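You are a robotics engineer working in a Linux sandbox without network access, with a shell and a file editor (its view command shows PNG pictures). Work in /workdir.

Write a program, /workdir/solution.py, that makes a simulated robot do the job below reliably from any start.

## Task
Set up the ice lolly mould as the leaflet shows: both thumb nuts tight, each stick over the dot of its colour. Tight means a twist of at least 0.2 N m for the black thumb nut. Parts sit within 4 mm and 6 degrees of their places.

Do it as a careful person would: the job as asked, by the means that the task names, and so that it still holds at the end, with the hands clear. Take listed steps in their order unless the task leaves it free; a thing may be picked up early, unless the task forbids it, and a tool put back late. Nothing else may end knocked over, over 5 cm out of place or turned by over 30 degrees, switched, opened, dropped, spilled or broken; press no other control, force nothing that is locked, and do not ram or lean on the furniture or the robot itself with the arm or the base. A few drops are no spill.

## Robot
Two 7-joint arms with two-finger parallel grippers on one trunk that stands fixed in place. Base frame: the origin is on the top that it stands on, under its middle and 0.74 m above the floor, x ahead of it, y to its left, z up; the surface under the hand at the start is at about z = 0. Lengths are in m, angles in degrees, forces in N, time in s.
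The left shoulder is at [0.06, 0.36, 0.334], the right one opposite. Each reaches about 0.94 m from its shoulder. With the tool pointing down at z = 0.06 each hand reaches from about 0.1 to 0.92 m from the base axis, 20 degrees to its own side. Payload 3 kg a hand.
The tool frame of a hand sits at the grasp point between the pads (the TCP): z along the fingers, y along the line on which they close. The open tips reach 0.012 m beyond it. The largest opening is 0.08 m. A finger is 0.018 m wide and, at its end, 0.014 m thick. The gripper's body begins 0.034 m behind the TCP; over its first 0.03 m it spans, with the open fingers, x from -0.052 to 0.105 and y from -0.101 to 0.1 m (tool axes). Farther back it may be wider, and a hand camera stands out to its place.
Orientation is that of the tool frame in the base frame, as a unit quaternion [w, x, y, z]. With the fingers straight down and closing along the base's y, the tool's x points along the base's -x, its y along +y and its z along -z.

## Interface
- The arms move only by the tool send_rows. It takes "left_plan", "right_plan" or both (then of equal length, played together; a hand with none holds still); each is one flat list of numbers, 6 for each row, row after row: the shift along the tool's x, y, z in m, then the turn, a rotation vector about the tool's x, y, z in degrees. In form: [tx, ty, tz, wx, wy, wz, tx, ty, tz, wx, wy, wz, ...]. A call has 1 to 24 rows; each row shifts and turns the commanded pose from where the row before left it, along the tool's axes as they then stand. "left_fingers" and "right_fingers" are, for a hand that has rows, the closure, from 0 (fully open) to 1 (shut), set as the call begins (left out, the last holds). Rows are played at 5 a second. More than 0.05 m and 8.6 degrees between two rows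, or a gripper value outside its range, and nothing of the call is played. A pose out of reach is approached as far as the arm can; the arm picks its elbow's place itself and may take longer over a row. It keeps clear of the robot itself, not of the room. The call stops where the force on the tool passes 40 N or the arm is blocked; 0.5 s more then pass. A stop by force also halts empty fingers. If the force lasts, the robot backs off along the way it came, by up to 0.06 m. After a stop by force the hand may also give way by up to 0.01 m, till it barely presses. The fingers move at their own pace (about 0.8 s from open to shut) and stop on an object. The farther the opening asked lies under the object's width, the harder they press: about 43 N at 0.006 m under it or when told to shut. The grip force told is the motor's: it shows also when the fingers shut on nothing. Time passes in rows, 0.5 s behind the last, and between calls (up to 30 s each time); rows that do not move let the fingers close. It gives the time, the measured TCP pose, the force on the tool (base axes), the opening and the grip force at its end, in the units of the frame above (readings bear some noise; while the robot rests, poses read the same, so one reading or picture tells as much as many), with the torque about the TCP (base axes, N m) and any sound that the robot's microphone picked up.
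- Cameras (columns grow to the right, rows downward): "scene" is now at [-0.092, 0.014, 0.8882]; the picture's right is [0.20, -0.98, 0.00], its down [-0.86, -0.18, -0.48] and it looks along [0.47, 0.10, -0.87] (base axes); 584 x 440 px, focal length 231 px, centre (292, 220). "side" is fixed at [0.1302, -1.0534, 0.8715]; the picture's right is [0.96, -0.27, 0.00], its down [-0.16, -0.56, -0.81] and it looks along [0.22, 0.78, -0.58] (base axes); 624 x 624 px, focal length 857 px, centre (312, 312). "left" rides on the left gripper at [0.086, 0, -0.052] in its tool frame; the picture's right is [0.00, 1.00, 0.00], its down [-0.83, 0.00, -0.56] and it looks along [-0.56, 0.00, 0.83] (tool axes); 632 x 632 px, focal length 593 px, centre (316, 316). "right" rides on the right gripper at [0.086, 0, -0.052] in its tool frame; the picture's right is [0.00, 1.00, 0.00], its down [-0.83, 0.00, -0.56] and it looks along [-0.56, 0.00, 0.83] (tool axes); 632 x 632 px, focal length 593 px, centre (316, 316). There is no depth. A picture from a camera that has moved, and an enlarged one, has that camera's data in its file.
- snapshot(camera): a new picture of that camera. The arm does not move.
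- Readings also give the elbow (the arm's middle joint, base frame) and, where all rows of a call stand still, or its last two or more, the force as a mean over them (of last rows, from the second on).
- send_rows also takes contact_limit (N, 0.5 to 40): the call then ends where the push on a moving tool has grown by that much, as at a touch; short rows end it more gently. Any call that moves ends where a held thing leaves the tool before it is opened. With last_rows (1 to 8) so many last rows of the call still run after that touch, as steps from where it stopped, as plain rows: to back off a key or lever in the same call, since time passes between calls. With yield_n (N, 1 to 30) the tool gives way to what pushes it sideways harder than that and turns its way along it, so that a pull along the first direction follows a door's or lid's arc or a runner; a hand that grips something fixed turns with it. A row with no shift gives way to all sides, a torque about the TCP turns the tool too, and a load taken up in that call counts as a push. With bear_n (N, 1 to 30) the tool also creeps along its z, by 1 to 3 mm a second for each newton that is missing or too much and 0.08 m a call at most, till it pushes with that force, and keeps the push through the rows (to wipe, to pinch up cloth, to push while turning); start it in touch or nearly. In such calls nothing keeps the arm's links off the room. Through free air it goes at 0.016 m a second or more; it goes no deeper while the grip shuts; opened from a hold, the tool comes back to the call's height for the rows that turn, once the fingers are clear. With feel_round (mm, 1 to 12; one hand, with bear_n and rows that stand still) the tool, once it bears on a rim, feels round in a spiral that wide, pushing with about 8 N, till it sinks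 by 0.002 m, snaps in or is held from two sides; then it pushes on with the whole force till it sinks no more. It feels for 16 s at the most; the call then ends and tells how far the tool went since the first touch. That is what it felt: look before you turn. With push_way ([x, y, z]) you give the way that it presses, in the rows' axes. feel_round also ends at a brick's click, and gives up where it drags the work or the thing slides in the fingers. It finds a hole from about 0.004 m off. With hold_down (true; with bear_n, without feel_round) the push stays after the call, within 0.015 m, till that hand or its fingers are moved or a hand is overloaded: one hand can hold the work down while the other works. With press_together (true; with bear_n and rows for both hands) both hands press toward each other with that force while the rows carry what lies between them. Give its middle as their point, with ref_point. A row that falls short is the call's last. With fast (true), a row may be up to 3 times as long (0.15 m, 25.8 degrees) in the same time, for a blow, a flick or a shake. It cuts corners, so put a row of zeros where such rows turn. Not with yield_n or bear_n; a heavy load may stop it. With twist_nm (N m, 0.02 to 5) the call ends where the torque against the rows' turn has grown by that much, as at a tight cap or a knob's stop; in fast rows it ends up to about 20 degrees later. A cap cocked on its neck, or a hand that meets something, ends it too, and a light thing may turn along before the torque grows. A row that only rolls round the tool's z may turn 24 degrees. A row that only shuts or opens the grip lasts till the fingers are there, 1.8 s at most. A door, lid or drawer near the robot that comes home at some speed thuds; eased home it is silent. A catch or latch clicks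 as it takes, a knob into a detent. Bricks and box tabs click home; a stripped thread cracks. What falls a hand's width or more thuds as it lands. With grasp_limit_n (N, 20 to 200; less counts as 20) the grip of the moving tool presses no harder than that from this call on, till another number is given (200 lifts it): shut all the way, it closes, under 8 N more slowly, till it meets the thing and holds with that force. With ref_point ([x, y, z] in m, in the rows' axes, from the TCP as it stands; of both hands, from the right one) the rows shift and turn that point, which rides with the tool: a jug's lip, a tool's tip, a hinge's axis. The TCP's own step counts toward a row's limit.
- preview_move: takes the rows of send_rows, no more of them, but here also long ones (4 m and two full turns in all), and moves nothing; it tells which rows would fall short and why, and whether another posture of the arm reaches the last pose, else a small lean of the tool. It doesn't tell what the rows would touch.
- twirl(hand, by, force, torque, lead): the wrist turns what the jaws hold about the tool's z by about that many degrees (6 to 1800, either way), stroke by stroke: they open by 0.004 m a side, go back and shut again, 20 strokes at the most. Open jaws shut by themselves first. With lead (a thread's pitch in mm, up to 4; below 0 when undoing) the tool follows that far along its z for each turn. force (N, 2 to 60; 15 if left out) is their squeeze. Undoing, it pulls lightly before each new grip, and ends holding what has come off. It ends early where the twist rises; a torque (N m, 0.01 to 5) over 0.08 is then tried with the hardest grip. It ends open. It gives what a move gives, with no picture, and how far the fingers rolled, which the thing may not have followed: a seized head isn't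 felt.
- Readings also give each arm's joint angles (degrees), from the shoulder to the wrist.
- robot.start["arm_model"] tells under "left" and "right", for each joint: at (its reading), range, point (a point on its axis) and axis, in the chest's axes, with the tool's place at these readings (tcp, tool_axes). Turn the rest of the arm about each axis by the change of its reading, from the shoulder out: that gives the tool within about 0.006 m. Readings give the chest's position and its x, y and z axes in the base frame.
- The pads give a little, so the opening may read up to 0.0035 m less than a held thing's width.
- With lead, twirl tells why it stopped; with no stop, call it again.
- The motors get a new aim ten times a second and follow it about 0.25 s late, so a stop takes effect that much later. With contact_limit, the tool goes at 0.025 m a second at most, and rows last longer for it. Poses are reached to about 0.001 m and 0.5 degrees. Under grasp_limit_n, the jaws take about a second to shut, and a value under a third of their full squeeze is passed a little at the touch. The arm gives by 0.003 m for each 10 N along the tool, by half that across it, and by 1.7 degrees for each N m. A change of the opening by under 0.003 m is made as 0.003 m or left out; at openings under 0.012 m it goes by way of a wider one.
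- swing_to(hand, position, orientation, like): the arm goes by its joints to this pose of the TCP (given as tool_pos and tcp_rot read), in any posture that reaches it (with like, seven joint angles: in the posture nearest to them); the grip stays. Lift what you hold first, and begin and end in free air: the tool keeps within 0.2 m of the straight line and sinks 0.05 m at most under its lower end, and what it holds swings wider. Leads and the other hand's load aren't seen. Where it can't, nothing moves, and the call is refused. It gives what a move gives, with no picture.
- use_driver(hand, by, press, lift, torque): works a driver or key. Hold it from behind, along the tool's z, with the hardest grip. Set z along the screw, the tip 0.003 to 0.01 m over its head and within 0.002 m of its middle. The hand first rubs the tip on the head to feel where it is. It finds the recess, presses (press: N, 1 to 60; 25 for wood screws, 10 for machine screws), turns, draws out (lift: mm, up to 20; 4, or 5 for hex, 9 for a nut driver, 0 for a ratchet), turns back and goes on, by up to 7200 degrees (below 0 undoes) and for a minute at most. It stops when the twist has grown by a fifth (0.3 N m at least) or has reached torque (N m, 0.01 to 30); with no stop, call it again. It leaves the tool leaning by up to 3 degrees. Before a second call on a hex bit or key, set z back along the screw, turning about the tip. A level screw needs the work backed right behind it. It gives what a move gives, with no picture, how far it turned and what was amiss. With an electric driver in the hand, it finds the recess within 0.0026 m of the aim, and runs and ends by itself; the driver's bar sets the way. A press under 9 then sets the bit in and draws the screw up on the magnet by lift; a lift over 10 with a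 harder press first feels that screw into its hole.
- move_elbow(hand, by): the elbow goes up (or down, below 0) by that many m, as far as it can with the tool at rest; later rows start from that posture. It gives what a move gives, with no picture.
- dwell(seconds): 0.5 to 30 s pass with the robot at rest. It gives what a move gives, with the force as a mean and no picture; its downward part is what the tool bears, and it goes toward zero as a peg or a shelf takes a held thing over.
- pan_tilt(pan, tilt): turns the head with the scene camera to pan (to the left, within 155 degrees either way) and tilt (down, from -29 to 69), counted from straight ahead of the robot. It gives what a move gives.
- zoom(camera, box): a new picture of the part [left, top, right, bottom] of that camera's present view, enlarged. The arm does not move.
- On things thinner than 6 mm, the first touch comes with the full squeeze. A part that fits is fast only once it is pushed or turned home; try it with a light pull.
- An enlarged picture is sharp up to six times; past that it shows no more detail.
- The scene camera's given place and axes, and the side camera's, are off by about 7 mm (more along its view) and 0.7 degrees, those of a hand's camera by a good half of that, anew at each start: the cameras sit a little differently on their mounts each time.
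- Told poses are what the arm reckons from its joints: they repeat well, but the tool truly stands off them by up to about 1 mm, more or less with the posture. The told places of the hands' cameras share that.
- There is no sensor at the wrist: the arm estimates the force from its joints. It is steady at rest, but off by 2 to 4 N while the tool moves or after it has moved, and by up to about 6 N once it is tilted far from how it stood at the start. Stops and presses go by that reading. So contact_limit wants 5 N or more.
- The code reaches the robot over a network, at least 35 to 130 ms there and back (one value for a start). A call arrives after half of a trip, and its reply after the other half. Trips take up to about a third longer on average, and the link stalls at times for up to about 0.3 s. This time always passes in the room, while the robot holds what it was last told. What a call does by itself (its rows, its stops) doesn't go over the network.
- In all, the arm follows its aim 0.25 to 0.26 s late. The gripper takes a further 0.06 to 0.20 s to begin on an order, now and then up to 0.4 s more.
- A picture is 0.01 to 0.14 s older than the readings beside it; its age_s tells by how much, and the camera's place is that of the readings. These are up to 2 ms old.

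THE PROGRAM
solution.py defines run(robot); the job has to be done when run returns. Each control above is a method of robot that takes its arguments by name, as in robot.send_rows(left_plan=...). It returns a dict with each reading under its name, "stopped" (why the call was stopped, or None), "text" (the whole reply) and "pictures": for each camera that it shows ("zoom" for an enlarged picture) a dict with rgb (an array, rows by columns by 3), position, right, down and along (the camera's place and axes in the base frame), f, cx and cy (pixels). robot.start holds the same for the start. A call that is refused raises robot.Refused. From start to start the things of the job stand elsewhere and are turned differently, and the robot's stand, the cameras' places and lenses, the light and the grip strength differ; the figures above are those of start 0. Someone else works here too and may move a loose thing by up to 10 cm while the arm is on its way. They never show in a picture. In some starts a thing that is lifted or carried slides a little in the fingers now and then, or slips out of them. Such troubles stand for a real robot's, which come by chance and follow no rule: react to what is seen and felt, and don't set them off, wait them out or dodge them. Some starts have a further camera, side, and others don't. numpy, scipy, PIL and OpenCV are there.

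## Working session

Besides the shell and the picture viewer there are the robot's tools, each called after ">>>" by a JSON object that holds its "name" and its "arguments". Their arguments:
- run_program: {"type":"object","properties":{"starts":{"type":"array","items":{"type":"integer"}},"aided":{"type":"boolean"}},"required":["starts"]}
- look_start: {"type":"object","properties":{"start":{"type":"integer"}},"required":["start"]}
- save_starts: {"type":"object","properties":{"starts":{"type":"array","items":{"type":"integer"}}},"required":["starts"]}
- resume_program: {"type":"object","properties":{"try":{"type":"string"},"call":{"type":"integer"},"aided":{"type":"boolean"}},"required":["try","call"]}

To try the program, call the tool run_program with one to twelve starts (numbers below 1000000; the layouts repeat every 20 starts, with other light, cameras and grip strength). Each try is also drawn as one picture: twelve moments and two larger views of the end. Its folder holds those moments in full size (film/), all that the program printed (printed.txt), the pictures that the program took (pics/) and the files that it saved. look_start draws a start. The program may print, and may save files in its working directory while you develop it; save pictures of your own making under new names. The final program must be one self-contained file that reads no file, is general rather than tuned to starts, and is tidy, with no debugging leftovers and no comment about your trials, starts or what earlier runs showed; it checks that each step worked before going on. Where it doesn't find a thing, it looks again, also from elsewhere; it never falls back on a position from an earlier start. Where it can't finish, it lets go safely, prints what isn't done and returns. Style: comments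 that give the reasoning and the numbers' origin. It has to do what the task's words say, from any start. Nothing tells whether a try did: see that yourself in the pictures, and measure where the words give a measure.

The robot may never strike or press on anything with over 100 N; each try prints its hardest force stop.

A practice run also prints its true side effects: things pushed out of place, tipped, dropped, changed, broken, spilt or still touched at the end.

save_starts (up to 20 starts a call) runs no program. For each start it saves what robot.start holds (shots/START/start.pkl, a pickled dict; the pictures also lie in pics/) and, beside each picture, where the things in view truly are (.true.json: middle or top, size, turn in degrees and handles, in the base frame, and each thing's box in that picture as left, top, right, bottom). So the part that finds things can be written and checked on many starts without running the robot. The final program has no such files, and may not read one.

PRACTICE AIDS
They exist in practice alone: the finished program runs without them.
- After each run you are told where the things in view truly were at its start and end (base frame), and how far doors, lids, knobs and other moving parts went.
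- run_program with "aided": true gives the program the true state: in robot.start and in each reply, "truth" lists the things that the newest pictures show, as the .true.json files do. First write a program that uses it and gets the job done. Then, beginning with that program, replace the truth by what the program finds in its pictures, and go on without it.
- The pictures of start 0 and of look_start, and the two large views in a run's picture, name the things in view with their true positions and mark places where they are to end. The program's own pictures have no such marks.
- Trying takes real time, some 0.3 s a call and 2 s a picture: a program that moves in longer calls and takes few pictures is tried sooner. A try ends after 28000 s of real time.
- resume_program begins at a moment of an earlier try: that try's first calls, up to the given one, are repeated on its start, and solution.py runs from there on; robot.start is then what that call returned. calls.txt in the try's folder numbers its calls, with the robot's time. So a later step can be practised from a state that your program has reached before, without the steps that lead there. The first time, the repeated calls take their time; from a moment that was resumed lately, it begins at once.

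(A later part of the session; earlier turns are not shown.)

```bash
cd /workdir && ls && tail -n 8 sim_cup.txt sim_stick.txt sim_nut.txt && wc src/*
```

```text
__pycache__
a.txt
b.txt
bg
build.sh
cal7_avg0.npy
cal7_cam0.npy
cal7_cam1.npy
cal7_mix0.npy
cal7_mix1.npy
cal7_tool0.npy
dev.py
devlib.py
e1.py
e2.py
final.py
kin.py
lay.py
lg
ln
m2.py
main.py
meas.py
mont.py
off.py
offp.py
pics
pn
runs
shots
sim.py
sim_cup.txt
sim_nut.txt
sim_stick.txt
sn
sol_dev.py
sol_drop.py
sol_mess.py
sol_nut.py
sol_res.py
sol_stat.py
solution.py
src
src_019
src_023
src_026
src_028
src_029
start0
t1.py
t10.py
t11.py
t12.py
t13.py
t14.py
t15.py
t2.py
t3.py
t4.py
t4k.py
t5.py
t6.py
t7.py
t8.py
t9.py
tr
tri.py
v
==> sim_cup.txt <==
cup 72 OK   r1 [293 433] seatr0 seatr0 seatl0 seatl0 seatl20 aside:cup1 seatl-30 22s
cup 73 OK   r2 [227 542] seatr0 seatl20 seatr10 aside:cup0 seatl0 aside:cup1 aside:cup0 seatr0 19s
cup 74 OK   r1 [297  46] seatl40 aside:cup1 aside:cup0 seatl0 9s
cup 75 OK   r1 [ 427 -169] seatl0 seatr0 aside:cup1 aside:cup0 seatl0 6s
cup 76 OK   r1 [ 208 -161] seatl0 aside:cup0 seatl0 4s
cup 77 OK   r1 [362 359] seatl0 seatl0 seatl-10 seatl30 aside:cup1 aside:cup0 seatr0 13s
cup 78 OK   r2 [214  54] seatl0 seatl0 seatl0 aside:cup1 aside:cup0 seatl0 aside:cup0 seatl-20 18s
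cup 79 FAIL r2 [202 265] park T T 10s

==> sim_stick.txt <==
stick 72 OK   r0 [303 -80] seatr0 seatl-45 2s
stick 73 OK   r0 [ 396 -295] seatr0 seatl-45s35 3s
stick 74 OK   r0 [ 368 -398] park aside:stick0 aside:stick0 seatl-45s35 12s
stick 75 OK   r1 [ 435 -364] aside:stick1 seatl-50 4s
stick 76 OK   r0 [ 273 -332] seatr10 aside:stick0 seatr-45 5s
stick 77 OK   r0 [273 -12] aside:stick0 seatr-45s35 5s
stick 78 OK   r0 [ 354 -156] seatr30 seatr-45s35 1s
stick 79 OK   r1 [335 150] park sweep[445 214] aside:stick1 seatr-50 4s

==> sim_nut.txt <==
nut 32 OK   r2 [223 159] aside:nut1 seatr-40 8s
nut 33 OK   r0 [ 335 -295] seatl-25 0s
nut 34 FAIL r1 [ 248 -169] seatl0 park T T 17s
nut 35 OK   r1 [ 273 -461] seatl25 park aside:stick0 park sweep[ 187 -511] park sweep[ 154 -635] park sweep[ 247 -689] aside:nut1 seatl-50 30s
nut 36 FAIL r2 [ 252 -389] seatr20 aside:nut2 aside:nut2 aside:nut2 aside:nut2 aside:nut2 aside:nut2 aside:nut2 aside:nut2 aside:nut2 aside:nut2 aside:nut2 aside:nut2 aside:nut2 aside:nut2 aside:nut2 aside:nut2 aside:nut2 aside:nut2 aside:nut2 aside:nut2 aside:nut2 aside:nut2 aside:nut2 175s
nut 37 OK   r2 [170   8] seatr20 aside:nut1 seatl-50 4s
nut 38 OK   r2 [ 299 -288] seatl0 aside:nut1 aside:nut1 seatl-40 13s
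nut 39 OK   r0 [163  17] seatr0 0s
   256   1511  10839 src/p1_parts.py
   344   2416  18508 src/p2_vision.py
   252   1549  12321 src/p3_arm.py
   230   1393  11433 src/p4_plan.py
   507   3656  29235 src/p5_find.py
   429   3381  25206 src/p6_handle.py
   370   2254  19321 src/p7_job.py
  2388  16160 126863 total
```

```bash
cd /workdir && cat src/p5_find*.py
```

```text
# ---------------------------------------------------------------- finding things

# How far a fit may move a thing from its guess: x, y, z, then the turns about them.
ON_ITS_FOOT = (0.01, 0.01, 0.001, 0.1, 0.1, 8)
UNCALIBRATED = (0.015, 0.015, 0.01, 0.5, 0.5, 8)
ANYHOW = (0.01, 0.01, 0.01, 10, 10, 10)
YAWS = {CUP: range(0, 180, 10), CUP_SIDE: range(0, 360, 6), BAR: range(0, 180, 2), NUT: range(0, 360, 30)}
SURE = 0.7      # the share of its edges that must be seen to believe in a thing
TOLERANCE = 0.004       # the task's


def best_fit(shape, views, rest, slack, blockers=()):
    """The one pose of a big thing that any of the views shows best, or None."""
    found = []
    for view in views:
        for guess in scan(view, shape, rest, range(0, 180, 2), 1, blockers):
            where, score = fit(shape, guess, [view], slack, 5, blockers)
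            shown = view.shows(view.project(apply(where, shape.skin))).mean()
            if score > SURE and shown > 0.6:
                found.append((score * shown, where))
    return max(found, key=lambda entry: entry[0])[1] if found else None


def find_back_edge(views):
    """How far ahead the table ends, where its beige gives way to the wall's grey; or None."""
    xs, ys = np.arange(0.62, 0.85, 0.004), np.arange(-0.9, 0.9, 0.01)
    merit = np.zeros(len(xs))
    for view in views:
        points = grid(xs, ys, [0]).reshape(len(xs), -1, 3)
        before, beyond = (view.project(points + (step, 0, 0)) for step in (-0.012, 0.012))
        seen = view.shows(before) & view.shows(beyond) & ~view.covered(points, view.fingers, 8)
        step = (pick(view.key("blue"), beyond) - pick(view.key("blue"), before))[..., 0]
        merit += (np.tanh(step / STEP["blue"]) * seen).sum(1)
    return xs[np.convolve(merit, np.ones(5), "same").argmax()] if merit.max() > 15 else None     # 0.15 m of it


def find_leaflet(scene, views):
    """The leaflet: roughly as the one big patch of print, then by its white border."""
    def on_sheet(up, across):
        return np.stack([0.193 * up, across, 0.265 * up.clip(0)], 1)

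    # Print has edges both ways, a table's edge only one.
    busy = np.minimum(*(cv2.blur(np.tanh(np.abs(slope) / 4), (5, 5))
                        for slope in np.gradient(scene.key("dark"))))
    up, across = grid(np.linspace(-0.15, 1.15, 14), np.linspace(-0.25, 0.25, 26)).T
    weight = np.where((np.abs(up - 0.5) < 0.5) & (np.abs(across) < 0.205), 1, -1)
    places = grid(np.arange(0.35, 0.7, 0.01), np.arange(-0.6, 0.6, 0.01), [0])
    merit = pick(busy, scene.project(places[:, None] + on_sheet(up, across)))[..., 0] @ weight

    # Pairs of points 0.008 m to either side of the lower half of its border.
    border, ways = along(np.array([(0, 0.21), (0, -0.21), (0.33, -0.21), (0.33, 0.21)]), 0.015)
    pairs = [(border + step * ways[:, ::-1] * (-1, 1))[border[:, 0] < 0.16] for step in (0.008, -0.008)]
    pairs = np.array([on_sheet(side[:, 0] / 0.33, side[:, 1]) for side in pairs])
    shifts = np.arange(-0.07, 0.071, 0.007)
    poses = [pose(*places[merit.argmax()] + (x, y, 0), yaw)
             for x, y, yaw in grid(shifts, shifts, range(-12, 13, 3))]
    points = np.array([apply(where, pairs) for where in poses])
    merit = np.zeros(len(poses))
    for view in views:
        uv = view.project(points)
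        seen = (view.shows(uv) & ~view.covered(points, view.fingers, 3)).all(1)
        paper, table = (pick(view.key("blue"), uv[:, k])[..., 0] for k in (0, 1))
        merit += (np.tanh((paper - table) / STEP["blue"]) * seen).sum(1)
    return poses[merit.argmax()]


def brightness(view, where, points):
    """Grey values at points of a thing, in rising order (one NaN if none is seen)."""
    grey = np.sort(view.colours(apply(where, points)).mean(1))
    return grey if len(grey) else np.array([np.nan])


def looks_right(shape, where, view):
    """Whether the colours at a fitted pose are those of the part, not just the edges."""
    if view.aspect(shape, where) is CUP_SIDE:       # a mirror has no colour of its own
        return True
    if shape is CUP:        # the inside mirrors itself and is black, but for some streaks
        inside = brightness(view, where, grid(np.linspace(-0.008, 0.008, 5),
                                              np.linspace(-0.018, 0.018, 9), [0]))
        around = brightness(view, where, along(ring(0.02, 0.031, 0.015, 0), 0.005)[0])
        return len(inside) > 25 and np.percentile(inside, 30) < 0.4 * np.percentile(around, 70)
    if shape is NUT:
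        disc = ring(0.009, 0.009, 0.009, -0.005)
        face = brightness(view, where, disc)
        around = brightness(view, pose(*apply(where, shape.middle)), ring(0.026, 0.026, 0.026, 0))
        return (len(face) > 12 and np.percentile(face, 75) < 0.65 * np.percentile(around, 80)
                and view.share(apply(where, disc), "blue") < 0.5)       # as the holder's pockets are
    if shape is BAR:        # a much purer blue than the cup holder's
        rgb = view.colours(apply(where, grid(np.linspace(-0.13, 0.13, 27), (-0.01, 0.01), [-0.004])))
        return len(rgb) > 8 and np.median((rgb[:, 2] - rgb[:, 0]) / (rgb[:, 2] + 1)) > 0.4
    return view.share(apply(where, grid([0], [0], np.linspace(-0.085, -0.005, 16))), shape.key) > 0.35


def is_at(shape, where, place, rise=0.0):
    """Whether a part is in its place, either way round, or no more than rise over it.
    Seats have a millimetre of play, so it is the height of each corner that tells."""
    if where is None:
        return False
    points = shape.solids[0] * (shape is not NUT)
    off = min((apply(where, points) - apply(place @ pose(yaw=yaw), points) for yaw in (0, 180)), key=norm)
    return (norm(off[:, :2], axis=1).max() < TOLERANCE * (1 if shape is NUT else 2)
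            and np.abs(off[:, 2]).max() < TOLERANCE + rise)


def find_seated(shape, place, views, rise=0.0):
    """The pose of a part that the views show in its place or up to rise over it; or None."""
    slack = (0.001, 0.001, 0.005, 1, 2, 1) if shape is BAR else (0.001, 0.001, 0.003, 2, 2, 2)
    floor = place[2, 3] - HANDLE - 0.003 if shape in STICKS.values() else 0     # the bar hides a blade
    found, most = None, 0.45
    for z in np.arange(0, rise + 0.001, 0.008):
        for key in (None, "any") if shape is NUT else (None,):      # it may stand against the black mast
            where, score = fit(shape, raised(place, z), views, slack, 6 if key else 20, floor=floor, key=key)
            if (score > most + 0.1 and (not key or looks_right(shape, where, views[0]))
                    and (shape is NUT or where[2, 3] > place[2, 3] - TOLERANCE)):
                found, most = where, score
    log('sits', shape.name, found is not None and fmt(inv(place) @ found), round(most, 2))  #DEV
    return found


class Seat:
    """A part's place in a base: it goes in by deep, and may be off by play as it enters."""

    def __init__(self, base, index, local, deep, play):
        self.base, self.index, self.local, self.deep, self.play = base, index, local, deep, play

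    @property
    def pose(self):
        return self.base.pose @ self.local

    def goals(self, shape):
        """All parts fit either way round, and a nut any way."""
        return [self.pose @ pose(yaw=yaw) for yaw in range(0, 360, 30 if shape is NUT else 180)]


class Scout(Bench):
    """Finds the things on the bench."""

    def __init__(self, robot):
        super().__init__(robot)
        self.frame = self.dots = self.ends = None
        self.lost = []          # parts that are not where they were last seen
        self.searched = []      # shapes and places for which a close look found nothing
        self.lookouts = itertools.cycle([(0.35, 0), (0.32, 0.04), (0.28, -0.05)])

    def blockers(self, but=()):
        """The solids that may hide something or be taken for it."""
        but = [*but, *self.held()]
        return [solid for thing in self.things if thing not in but
                and thing.shape not in (TRAY, HOLDER) for solid in thing.solids()]

    def overhead(self):
        """Pictures straight down on the whole bench, each time from other places."""
        # From 0.62 m a picture spans 0.66 m, so every spot is in two of them.
        x, shift = next(self.lookouts)
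        views = [self.look_from(arm, [(0, facing((x, y * arm.out + shift, 0), 0, LEAN, 0.62))])
                 for arm in self.arms for y in (0.62, 0.37, 0.12)]
        return [view for view in views if view]

    def view_of(self, arm, point, yaw, distance, pitches=(0, 15, -15)):
        """A picture of a point from about this side, or None if the arm can't get there."""
        return self.look_from(arm, [(abs(off) / 50 + abs(pitch - pitches[0]) / 15,
                                     facing(point, yaw + off, pitch, distance))
                                    for off in (0, -25, 25) for pitch in pitches])

    def calibrate(self, arm, overhead, skew):
        """Find how this hand's camera sits, from pictures of the frame all around.

        An error of the mount turns with the hand while the frame stays put, which
        tells the two apart.  Returns the pictures.
        """
        frame = self.frame
        middle = apply(frame.pose, (0, 0, DECK_Z))
        sides = sorted((heading(frame.pose) + skew + k * 90 + 45 * arm.out + 180) % 360 - 180 - 45 * arm.out
                       for k in range(4))
        views = [self.view_of(arm, middle, yaw, 0.29) for yaw in sides]    # all of it in view
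        views = [view for view in views if view]
        rough = [(np.c_[np.eye(2), -view.tool[:2, :2]], guess[:2, 3]) for view in views
                 for guess in scan(view, FRAME, pose(), [heading(frame.pose)], 1, around=(*middle[:2], 0.05))]
        score = 0
        if len(rough) > 1:
            x = np.linalg.lstsq(*map(np.concatenate, zip(*rough)), rcond=None)[0]
            frame.pose[:2, 3], arm.mount = x[:2], pose(*x[2:]) @ arm.mount
            for _ in range(2):
                start = arm.mount

                def place(x):
                    arm.mount = start @ nudge(x[3:])
                    return frame.pose @ pose(x[0], x[1], 0, x[2])

                # The mounts are off by some 4 mm and 0.4 degrees, more along the view.
                frame.pose, score = settle(FRAME, views + overhead, place,
                                           (0.01, 0.01, 2, 0.004, 0.004, 0.008, 0.5, 0.5, 0.5), 20)
        log('calibrated', arm.side, (1000 * (inv(MOUNT) @ arm.mount)[:3, 3]).round(1), round(score, 2))  #DEV
        if score < 0.8:
            arm.mount = MOUNT
            raise Trouble(f"the {arm.side} camera could not be calibrated on the frame")
        return views

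    def read_dots(self, views):
        """The dots' colours in the order of PLACES; they are on one long side only."""
        votes = {side: np.zeros((len(PLACES), len(COLOURS))) for side in (-1, 1)}
        for view, side in itertools.product(views, votes):
            if side * apply(inv(self.frame.pose), view.camera[:3, 3])[1] < DOT_Y + 0.025:
                continue
            for i, x in enumerate(PLACES):
                dot, paper = (view.colours(apply(self.frame.pose, grid(x + np.array(steps), [side * DOT_Y], [DOT_Z])))
                              for steps in ((-0.003, 0, 0.003), (-0.017, -0.013, 0.013, 0.017)))
                if len(dot) and len(paper):     # the white around a dot takes the colour cast out
                    rgb = np.median(dot, 0) / (np.median(paper, 0) + 1)
                    votes[side][i] += [np.clip(KEYS[colour](*rgb) - 0.08, 0, 0.5) for colour in COLOURS]
        # Through the open side other things show, but no colour at all six places.
        votes = max(votes.values(), key=lambda v: v.max(1).min())
        self.dots = [COLOURS[k] for k in votes.argmax(1)]
        log('dots', self.dots, np.sort(votes)[:, -2:].T.round(2).tolist())  #DEV
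        if not votes.max(1).all() or any(self.dots.count(c) != COUNTS[STICKS[c]] for c in COLOURS):
            raise Trouble("the dots on the frame could not be read")

    def table_ends(self, views):
        """How far the table goes to the right and left, by its colour."""
        ends = []
        for arm in self.arms[::-1]:
            own = [view for view in views if view.arm is arm]
            xs = np.arange(0.08, 0.68, 0.01)
            rgb = np.vstack([view.colours(grid(xs, np.arange(-0.4, 0.4, 0.01), [0])) for view in own])
            warmth = (rgb[:, 0] - rgb[:, 2]) / (rgb.sum(1) + 1)
            table = np.median(rgb[warmth > np.median(warmth)], 0)   # all else is grey or blue
            for y in np.arange(0.4, BENCH[1][1], 0.01) * arm.out:   # the arms' feet are on it
                rgb = np.vstack([view.colours(grid(xs, [y], [0])) for view in own])
                alike = (norm(unit(rgb) - unit(table), axis=1) < 0.04) & (rgb.sum(1) > 0.5 * table.sum())
                if alike.sum() <= 0.1 * len(rgb):
                    break
            ends.append(y)
        return ends

    def loose(self, *shapes):
        return [thing for thing in self.all(*shapes or COUNTS) if thing.seat is None and thing not in self.held()]

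    def seated(self, *shapes):
        return [thing for thing in self.all(*shapes or COUNTS) if thing.seat is not None]

    def seats(self, shape):
        """The free seats for parts of one shape."""
        taken = [thing.seat for thing in self.all(shape)]
        if shape is CUP:        # its foot is 4 mm narrower than the pocket on each side
            seats = [Seat(self.frame, i, pose(x, 0, RIM_Z), DECK_Z + CUP.depth - RIM_Z, 0.002)
                     for i, x in enumerate(PLACES)]
        elif shape is BAR:      # its holes are 1 mm wider than the studs
            seats = [Seat(self.frame, 0, pose(z=BAR_Z), STUD_Z - RIM_Z, 0.0008)]
        elif shape is NUT:
            seats = [Seat(self.frame, i, pose(x, 0, STUD_Z + NUT.depth - LEAD_IN), LEAD_IN, 0.001)
                     for i, x in enumerate(STUDS)]
        else:                   # the slots are 1.6 mm bigger than the blade, both ways
            seats = [Seat(bar, i, pose(x, 0, HANDLE), shape.depth - HANDLE, 0.0007)
                     for bar in self.seated(BAR) for i, x in enumerate(PLACES) if self.dots[i] == shape.key]
        return [seat for seat in seats if seat.index not in taken]

    def tray_slots(self):
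        """The tray's empty slots, as seats."""
        slots = [Seat(tray, None, slot, 0.016, 0.0007) for tray in self.all(TRAY) for slot in TRAY_SLOTS]
        return [slot for slot in slots if all(cdist(slot.pose[None, :2, 3], apply(thing.pose, thing.shape.skin)[:, :2])
                                              .min() > 0.015 for thing in self.loose())]

    def note_seated(self):
        """Count those parts as seated that are in their places, a nut anywhere along its stud."""
        for thing in self.loose():
            for seat in self.seats(thing.shape):
                if is_at(thing.shape, thing.pose, seat.pose, 0.008 * (thing.shape is NUT)):
                    thing.pose, thing.seat = seat.pose, seat.index

    def lose(self, thing):
        """Strike a part off what is known; it will be searched for."""
        self.things.remove(thing)
        self.lost.append(thing)
        self.searched = []

    def spot(self, shape, views):
        """The poses of the parts of one shape that stand upright in the views, surest first."""
        blockers = self.blockers(but=self.loose())
        found = []
        for view in views:
            for guess, slack in self.guesses(shape, view, blockers):
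                where, score = fit(shape, guess, [view], slack, 8, floor=self.floor(guess[:3, 3]) - 0.002)
                if (score > SURE and looks_right(shape, where, view)
                        and self.ends[0] < where[1, 3] < self.ends[1]):
                    found.append((score, where))
        poses = []
        for _, where in sorted(found, key=lambda entry: -entry[0]):
            if all(apart(where, known)[0] > 0.022 for known in poses):
                poses.append(where)
        return poses

    def guesses(self, shape, view, blockers):
        """Rough poses of an upright part in a picture, each with the slack of its fit."""
        if shape in STICKS.values():
            for tray in self.all(TRAY):     # a stick leans in its slot by some degrees
                for slot in TRAY_SLOTS:
                    yield tray.pose @ slot, (0.005, 0.005, 0.0005, 3, 3, 3)
            return
        # On a board, a cup stands 16 mm deep in a pocket and the bar lies on 10 mm rests.
        extra = {CUP: -0.016, BAR: 0.01, NUT: 0}[shape]
        usual = BOARD_Z + extra + shape.depth
        for guess in scan(view, shape, pose(z=usual), YAWS[shape], 1 if shape is BAR else 7, blockers):
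            if not self.floor(guess[:3, 3]):
                eye = view.camera[:3, 3]
                guess[:3, 3] = eye + (guess[:3, 3] - eye) * (shape.depth - eye[2]) / (usual - eye[2])
            yield guess, ON_ITS_FOOT

    def clues(self, shape, views):
        """Points at which a missing part may be, the likeliest first."""
        # A match from above goes first, a doubtful one after the place where the part was lost.
        clues = [(0.75, thing.centre) for thing in self.lost[::-1] if thing.shape is shape]
        clues += [(0.55, apply(self.frame.pose, (x, y, 0))) for x, y in grid((0, -0.1, 0.1), (-0.04, 0.04))]
        for view in views:
            if shape in STICKS.values():        # any patch of its colour
                known = [thing.centre + 1.3 * (solid - thing.centre) for thing in self.all(shape)
                         for solid in thing.solids()] + self.all(LEAFLET)[0].solids()
                patches = view.mask(known) * (view.key(shape.key) > PURITY[shape.key] / 2 * (view.rgb.max(2) + 20))
                _, _, stats, middles = cv2.connectedComponentsWithStats(patches.astype(np.uint8))
                clues += [(np.tanh(area / 150), view.ground(uv, 0.02))      # lying, it fills 700 pixels
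                          for area, uv in zip(stats[1:, cv2.CC_STAT_AREA], middles[1:]) if area > 25]
                continue
            for rest in RESTS[shape]:
                aspect = CUP_SIDE if shape is CUP and tilt(rest) > 25 else shape
                for guess in scan(view, aspect, raised(rest, BOARD_Z / 2), YAWS[aspect], 3, self.blockers()):
                    where, score = fit(shape, guess, [view], ON_ITS_FOOT, 8)
                    if looks_right(shape, where, view):     # the other views must have it at that height, too
                        where, agreed = fit(shape, where, views, (0.005, 0.005, 0.003, 5, 5, 5), 5)
                        clues.append(((score + agreed) / 2 - 0.15 * (tilt(rest) > 170), apply(where, shape.middle)))
        return [point for _, point in sorted(clues, key=lambda clue: -clue[0])
                if self.ends[0] < point[1] < self.ends[1] and BENCH[0][0] < point[0] < self.wall + 0.05
                and norm(point[:2]) > 0.06 and all(norm((point - arm.shoulder)[:2]) > 0.08 for arm in self.arms)]

    def close_views(self, point, distance):
        """Pictures of a point from three sides, or as many as the arms can take."""
        views = {}
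        arms = ([arm for arm in self.arms if arm.held]      # a part is not taken off the table
                or sorted(self.arms, key=lambda arm: abs(norm(point - arm.shoulder) - 0.56)))
        ahead = np.degrees(np.arctan2(*(point - arms[0].shoulder)[1::-1]))
        for arm, side in itertools.product(arms, (0, 100, -100, 180, 50, -50)):
            if len(views) < 3 and side not in views:
                view = self.view_of(arm, point, ahead + side, distance, (10, -5, 22))
                if view:
                    views[side] = view
        return list(views.values())

    def settled(self, shape, where):
        """The pose made exact, if the part lies flat.  How a thin part is rolled is hard to see."""
        centre = apply(where, shape.middle)
        for rest, spin in itertools.product(RESTS[shape], (0, 180)):
            rest = rest @ pose(yaw=spin)
            flat = pose(*centre[:2], self.floor(centre), heading(where @ inv(rest))) @ rest
            if norm(apply(flat, shape.corners) - apply(where, shape.corners), axis=1).max() < 0.004:
                return flat
        return where

    def inspect(self, shape, point):
        """Look closely round a point for a part in any attitude, and note it if it is there."""
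        # What was higher than a seat has fallen since.
        point = np.r_[point[:2], max(point[2], 0.02) if point[2] < 0.125 else 0.03]
        views = self.close_views(point, 0.42 if shape is BAR else 0.3)
        taken = [thing.centre for thing in self.all(shape)]
        best, most = None, 0.5
        for seat in self.seats(shape) if views else ():
            if norm((seat.pose[:3, 3] - point)[:2]) < 0.05:
                with contextlib.suppress(Trouble):
                    self.see_base(seat.base, views)
                where = find_seated(shape, seat.pose, views, seat.deep)
                if is_at(shape, where, seat.pose, seat.deep + 0.004) and any(
                        looks_right(shape, where, view) for view in views):
                    best, most = where, 1
        for z in sorted((0.02, 0.055, 0.09, 0.125), key=lambda z: abs(z - point[2])) if len(views) > 1 else ():
            for guess in hunt(shape, views, np.r_[point[:2], z], taken) if most < 0.75 else ():
                where, score = fit(shape, fit(shape, guess, views, ANYHOW, 8)[0], views, ANYHOW, 4)
                # It must rest on something.  That alone tells an upturned nut from an upright one.
                lowest = apply(where, shape.corners)[:, 2].min()
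                score -= min(0.1, 20 * np.abs(lowest - np.array([0, BOARD_Z, DECK_Z, RIM_Z, BAR_Z])).min())
                if (score > most and any(looks_right(shape, where, view) for view in views)
                        and all(norm(apply(where, shape.middle) - centre) > 0.012 for centre in taken)):
                    best, most = where, score
        log('INSPECT', shape.name, (1000 * point).round(), len(views), best is not None and fmt(best), round(most, 2))  #DEV
        if best is None:
            self.searched.append((shape, point))
        else:
            self.things.append(Thing(shape, self.settled(shape, best)))
            self.note_seated()

    def find_again(self, thing):
        """Look closely where a part has got to."""
        self.lose(thing)
        self.robot.tag = 'inspect'  #DEV
        self.inspect(thing.shape, thing.centre)

    def still_there(self, thing, views):
        """Whether a part shows at its place in one of the views that have it, if any has."""
        views = [view for view in views if len(view.colours(apply(thing.pose, thing.shape.box))) == 2]
        fits = [fit(thing.shape, thing.pose, [view], ON_ITS_FOOT, 4) for view in views]
        return not views or any(score > 0.5 and near(where, thing.pose, 0.005, 10)
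                                and looks_right(thing.shape, where, view)
                                for view, (where, score) in zip(views, fits))

    def take_stock(self, views):
        """Check the loose parts against pictures from above, and search for those that are missing."""
        for thing in self.loose():
            if not self.still_there(thing, views):
                self.lose(thing)
        for shape, count in COUNTS.items():
            looks = 3 + count - len(self.all(shape))
            for point in self.clues(shape, views) if looks > 3 else ():
                if looks and len(self.all(shape)) < count and not any(
                        kind is shape and norm((point - place)[:2]) < 0.04 for kind, place in self.searched):
                    self.robot.tag = 'inspect'  #DEV
                    self.inspect(shape, point)
                    looks -= 1
        self.lost = [thing for thing in self.lost if len(self.all(thing.shape)) < COUNTS[thing.shape]]
        log('STOCK', *[t.shape.name + fmt(t.pose) for t in self.things if t.seat is None])  #DEV

    def find_boards(self, views):
        """Locate the cup holder and the tray, which have the same outline."""
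        blockers = self.blockers(but=self.loose())
        where = best_fit(HOLDER, views, pose(z=BOARD_Z), ON_ITS_FOOT, blockers)
        if where is not None:
            self.things.append(Thing(HOLDER, where))
            blockers.append(apply(where, prism(0.14, 0.155, 0, -BOARD_Z, 0)))
        where = best_fit(TRAY, views, pose(z=BOARD_Z), ON_ITS_FOOT, blockers)
        if where is not None:
            # Its slots are all toward one end: the end where the colours are.
            collars = np.array([apply(slot, (0, 0, -0.04)) for slot in TRAY_SLOTS])
            self.things.append(Thing(TRAY, max(where, where @ pose(yaw=180), key=lambda T: sum(
                view.share(apply(T, collars), colour) for view in views for colour in COLOURS))))

    def move_frame(self, where):
        """Note a new pose of the frame; what is seated in it goes along."""
        shift = where @ inv(self.frame.pose)
        for thing in self.things:
            if thing is self.frame or thing.seat is not None:
                thing.pose = shift @ thing.pose

    def see_base(self, base, views):
        """The pose of the frame, its bar or the tray, as the arm that took the views finds it."""
        if not any(view.shows(view.project(apply(base.pose, base.shape.skin))).mean() > 0.15 for view in views):
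            return base.pose
        # The bar hides much of the frame, but has only 1 mm of play on it.
        by_bar = base is self.frame and [self.see_base(bar, views) for bar in self.seated(BAR)]
        blockers = self.blockers(but=[self.frame, base, *self.all(CUP, LEAFLET)])
        shape = {FRAME: FRAME if self.seats(CUP) else FILLED, BAR: BAR, TRAY: SLOTTED}[base.shape]
        if shape is FRAME:
            blockers += [solid for cup in self.seated(CUP) for solid in cup.solids()[:2]]
        where, score = fit(shape, base.pose, views, (0.003, 0.003, 0.0007, 0.15, 0.15, 1),
                           5 if by_bar else 25, blockers)
        log('base', base.shape.name, fmt(base.pose), fmt(where), round(score, 2))  #DEV
        if by_bar and (score < 0.4 or not near(where, base.pose, 0.002, 1)):
            return base.pose
        if score < 0.45:
            raise Trouble(f"the {base.shape.name} is not where it was")
        if shape is SLOTTED:
            base.pose = level(where, BOARD_Z)
        else:
            self.move_frame(level(where, 0))    # the frame stands loose, and creeps
        return where

    def review(self):
        """Look the bench over again, since something is not as it was."""
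        views = self.close_views(self.frame.centre, 0.42) if self.held() else self.overhead()
        old, found = self.frame.pose, []
        seated = self.blockers(but=[thing for thing in self.things if thing.seat is None])
        for guess in [old] + [g for view in views for g in scan(view, FRAME, pose(), range(0, 180, 2), 1)]:
            guess = min(guess, guess @ pose(yaw=180), key=lambda T: apart(T, old)[1])
            found.append(fit(FRAME, guess, views, ON_ITS_FOOT, 8,
                             [apply(guess @ inv(old), solid) for solid in seated]))
        where, score = max(found, key=lambda entry: entry[1])
        log('review frame', fmt(old), fmt(where), score)  #DEV
        if score > 0.5:
            self.move_frame(level(where, 0))
        if not self.held():
            boards = self.all(TRAY, HOLDER)
            self.find_boards(views)
            self.things = [thing for thing in self.things if thing not in boards or len(self.all(thing.shape)) < 2]
            self.take_stock(views)

    def survey(self, attempt):
        """Look the bench over, calibrate both hand cameras and read the dots."""
        if not attempt:
            pictures = self.robot.start["pictures"]
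            edge = find_back_edge([View(pictures["scene"])] + [View(pictures[arm.side], arm) for arm in self.arms])
            # Trunking on the wall stands out 0.03 m over the table, at the height of the hands.
            self.wall = edge - 0.05 if edge else self.wall
        for arm in self.arms:
            self.draw_back(arm)
        for arm in self.arms:
            self.travel(arm, self.rest)
        scene = View(self.robot.snapshot(camera="scene")["pictures"]["scene"])
        views = self.overhead()
        self.things = [Thing(LEAFLET, find_leaflet(scene, views))]
        where = best_fit(FRAME, views, pose(), UNCALIBRATED, self.blockers())
        if where is None:
            raise Trouble("the mould's frame was not found")
        self.frame = Thing(FRAME, level(where, 0))
        self.things.append(self.frame)
        self.read_dots([view for arm in self.arms[::-1]
                        for view in self.calibrate(arm, [v for v in views if v.arm is arm], 15 * attempt)])
        self.ends = self.table_ends(views)
        self.find_boards(views)
        self.things += [Thing(shape, where) for shape, count in COUNTS.items()
                        for where in self.spot(shape, views)[:count]]
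        self.take_stock(views)
```

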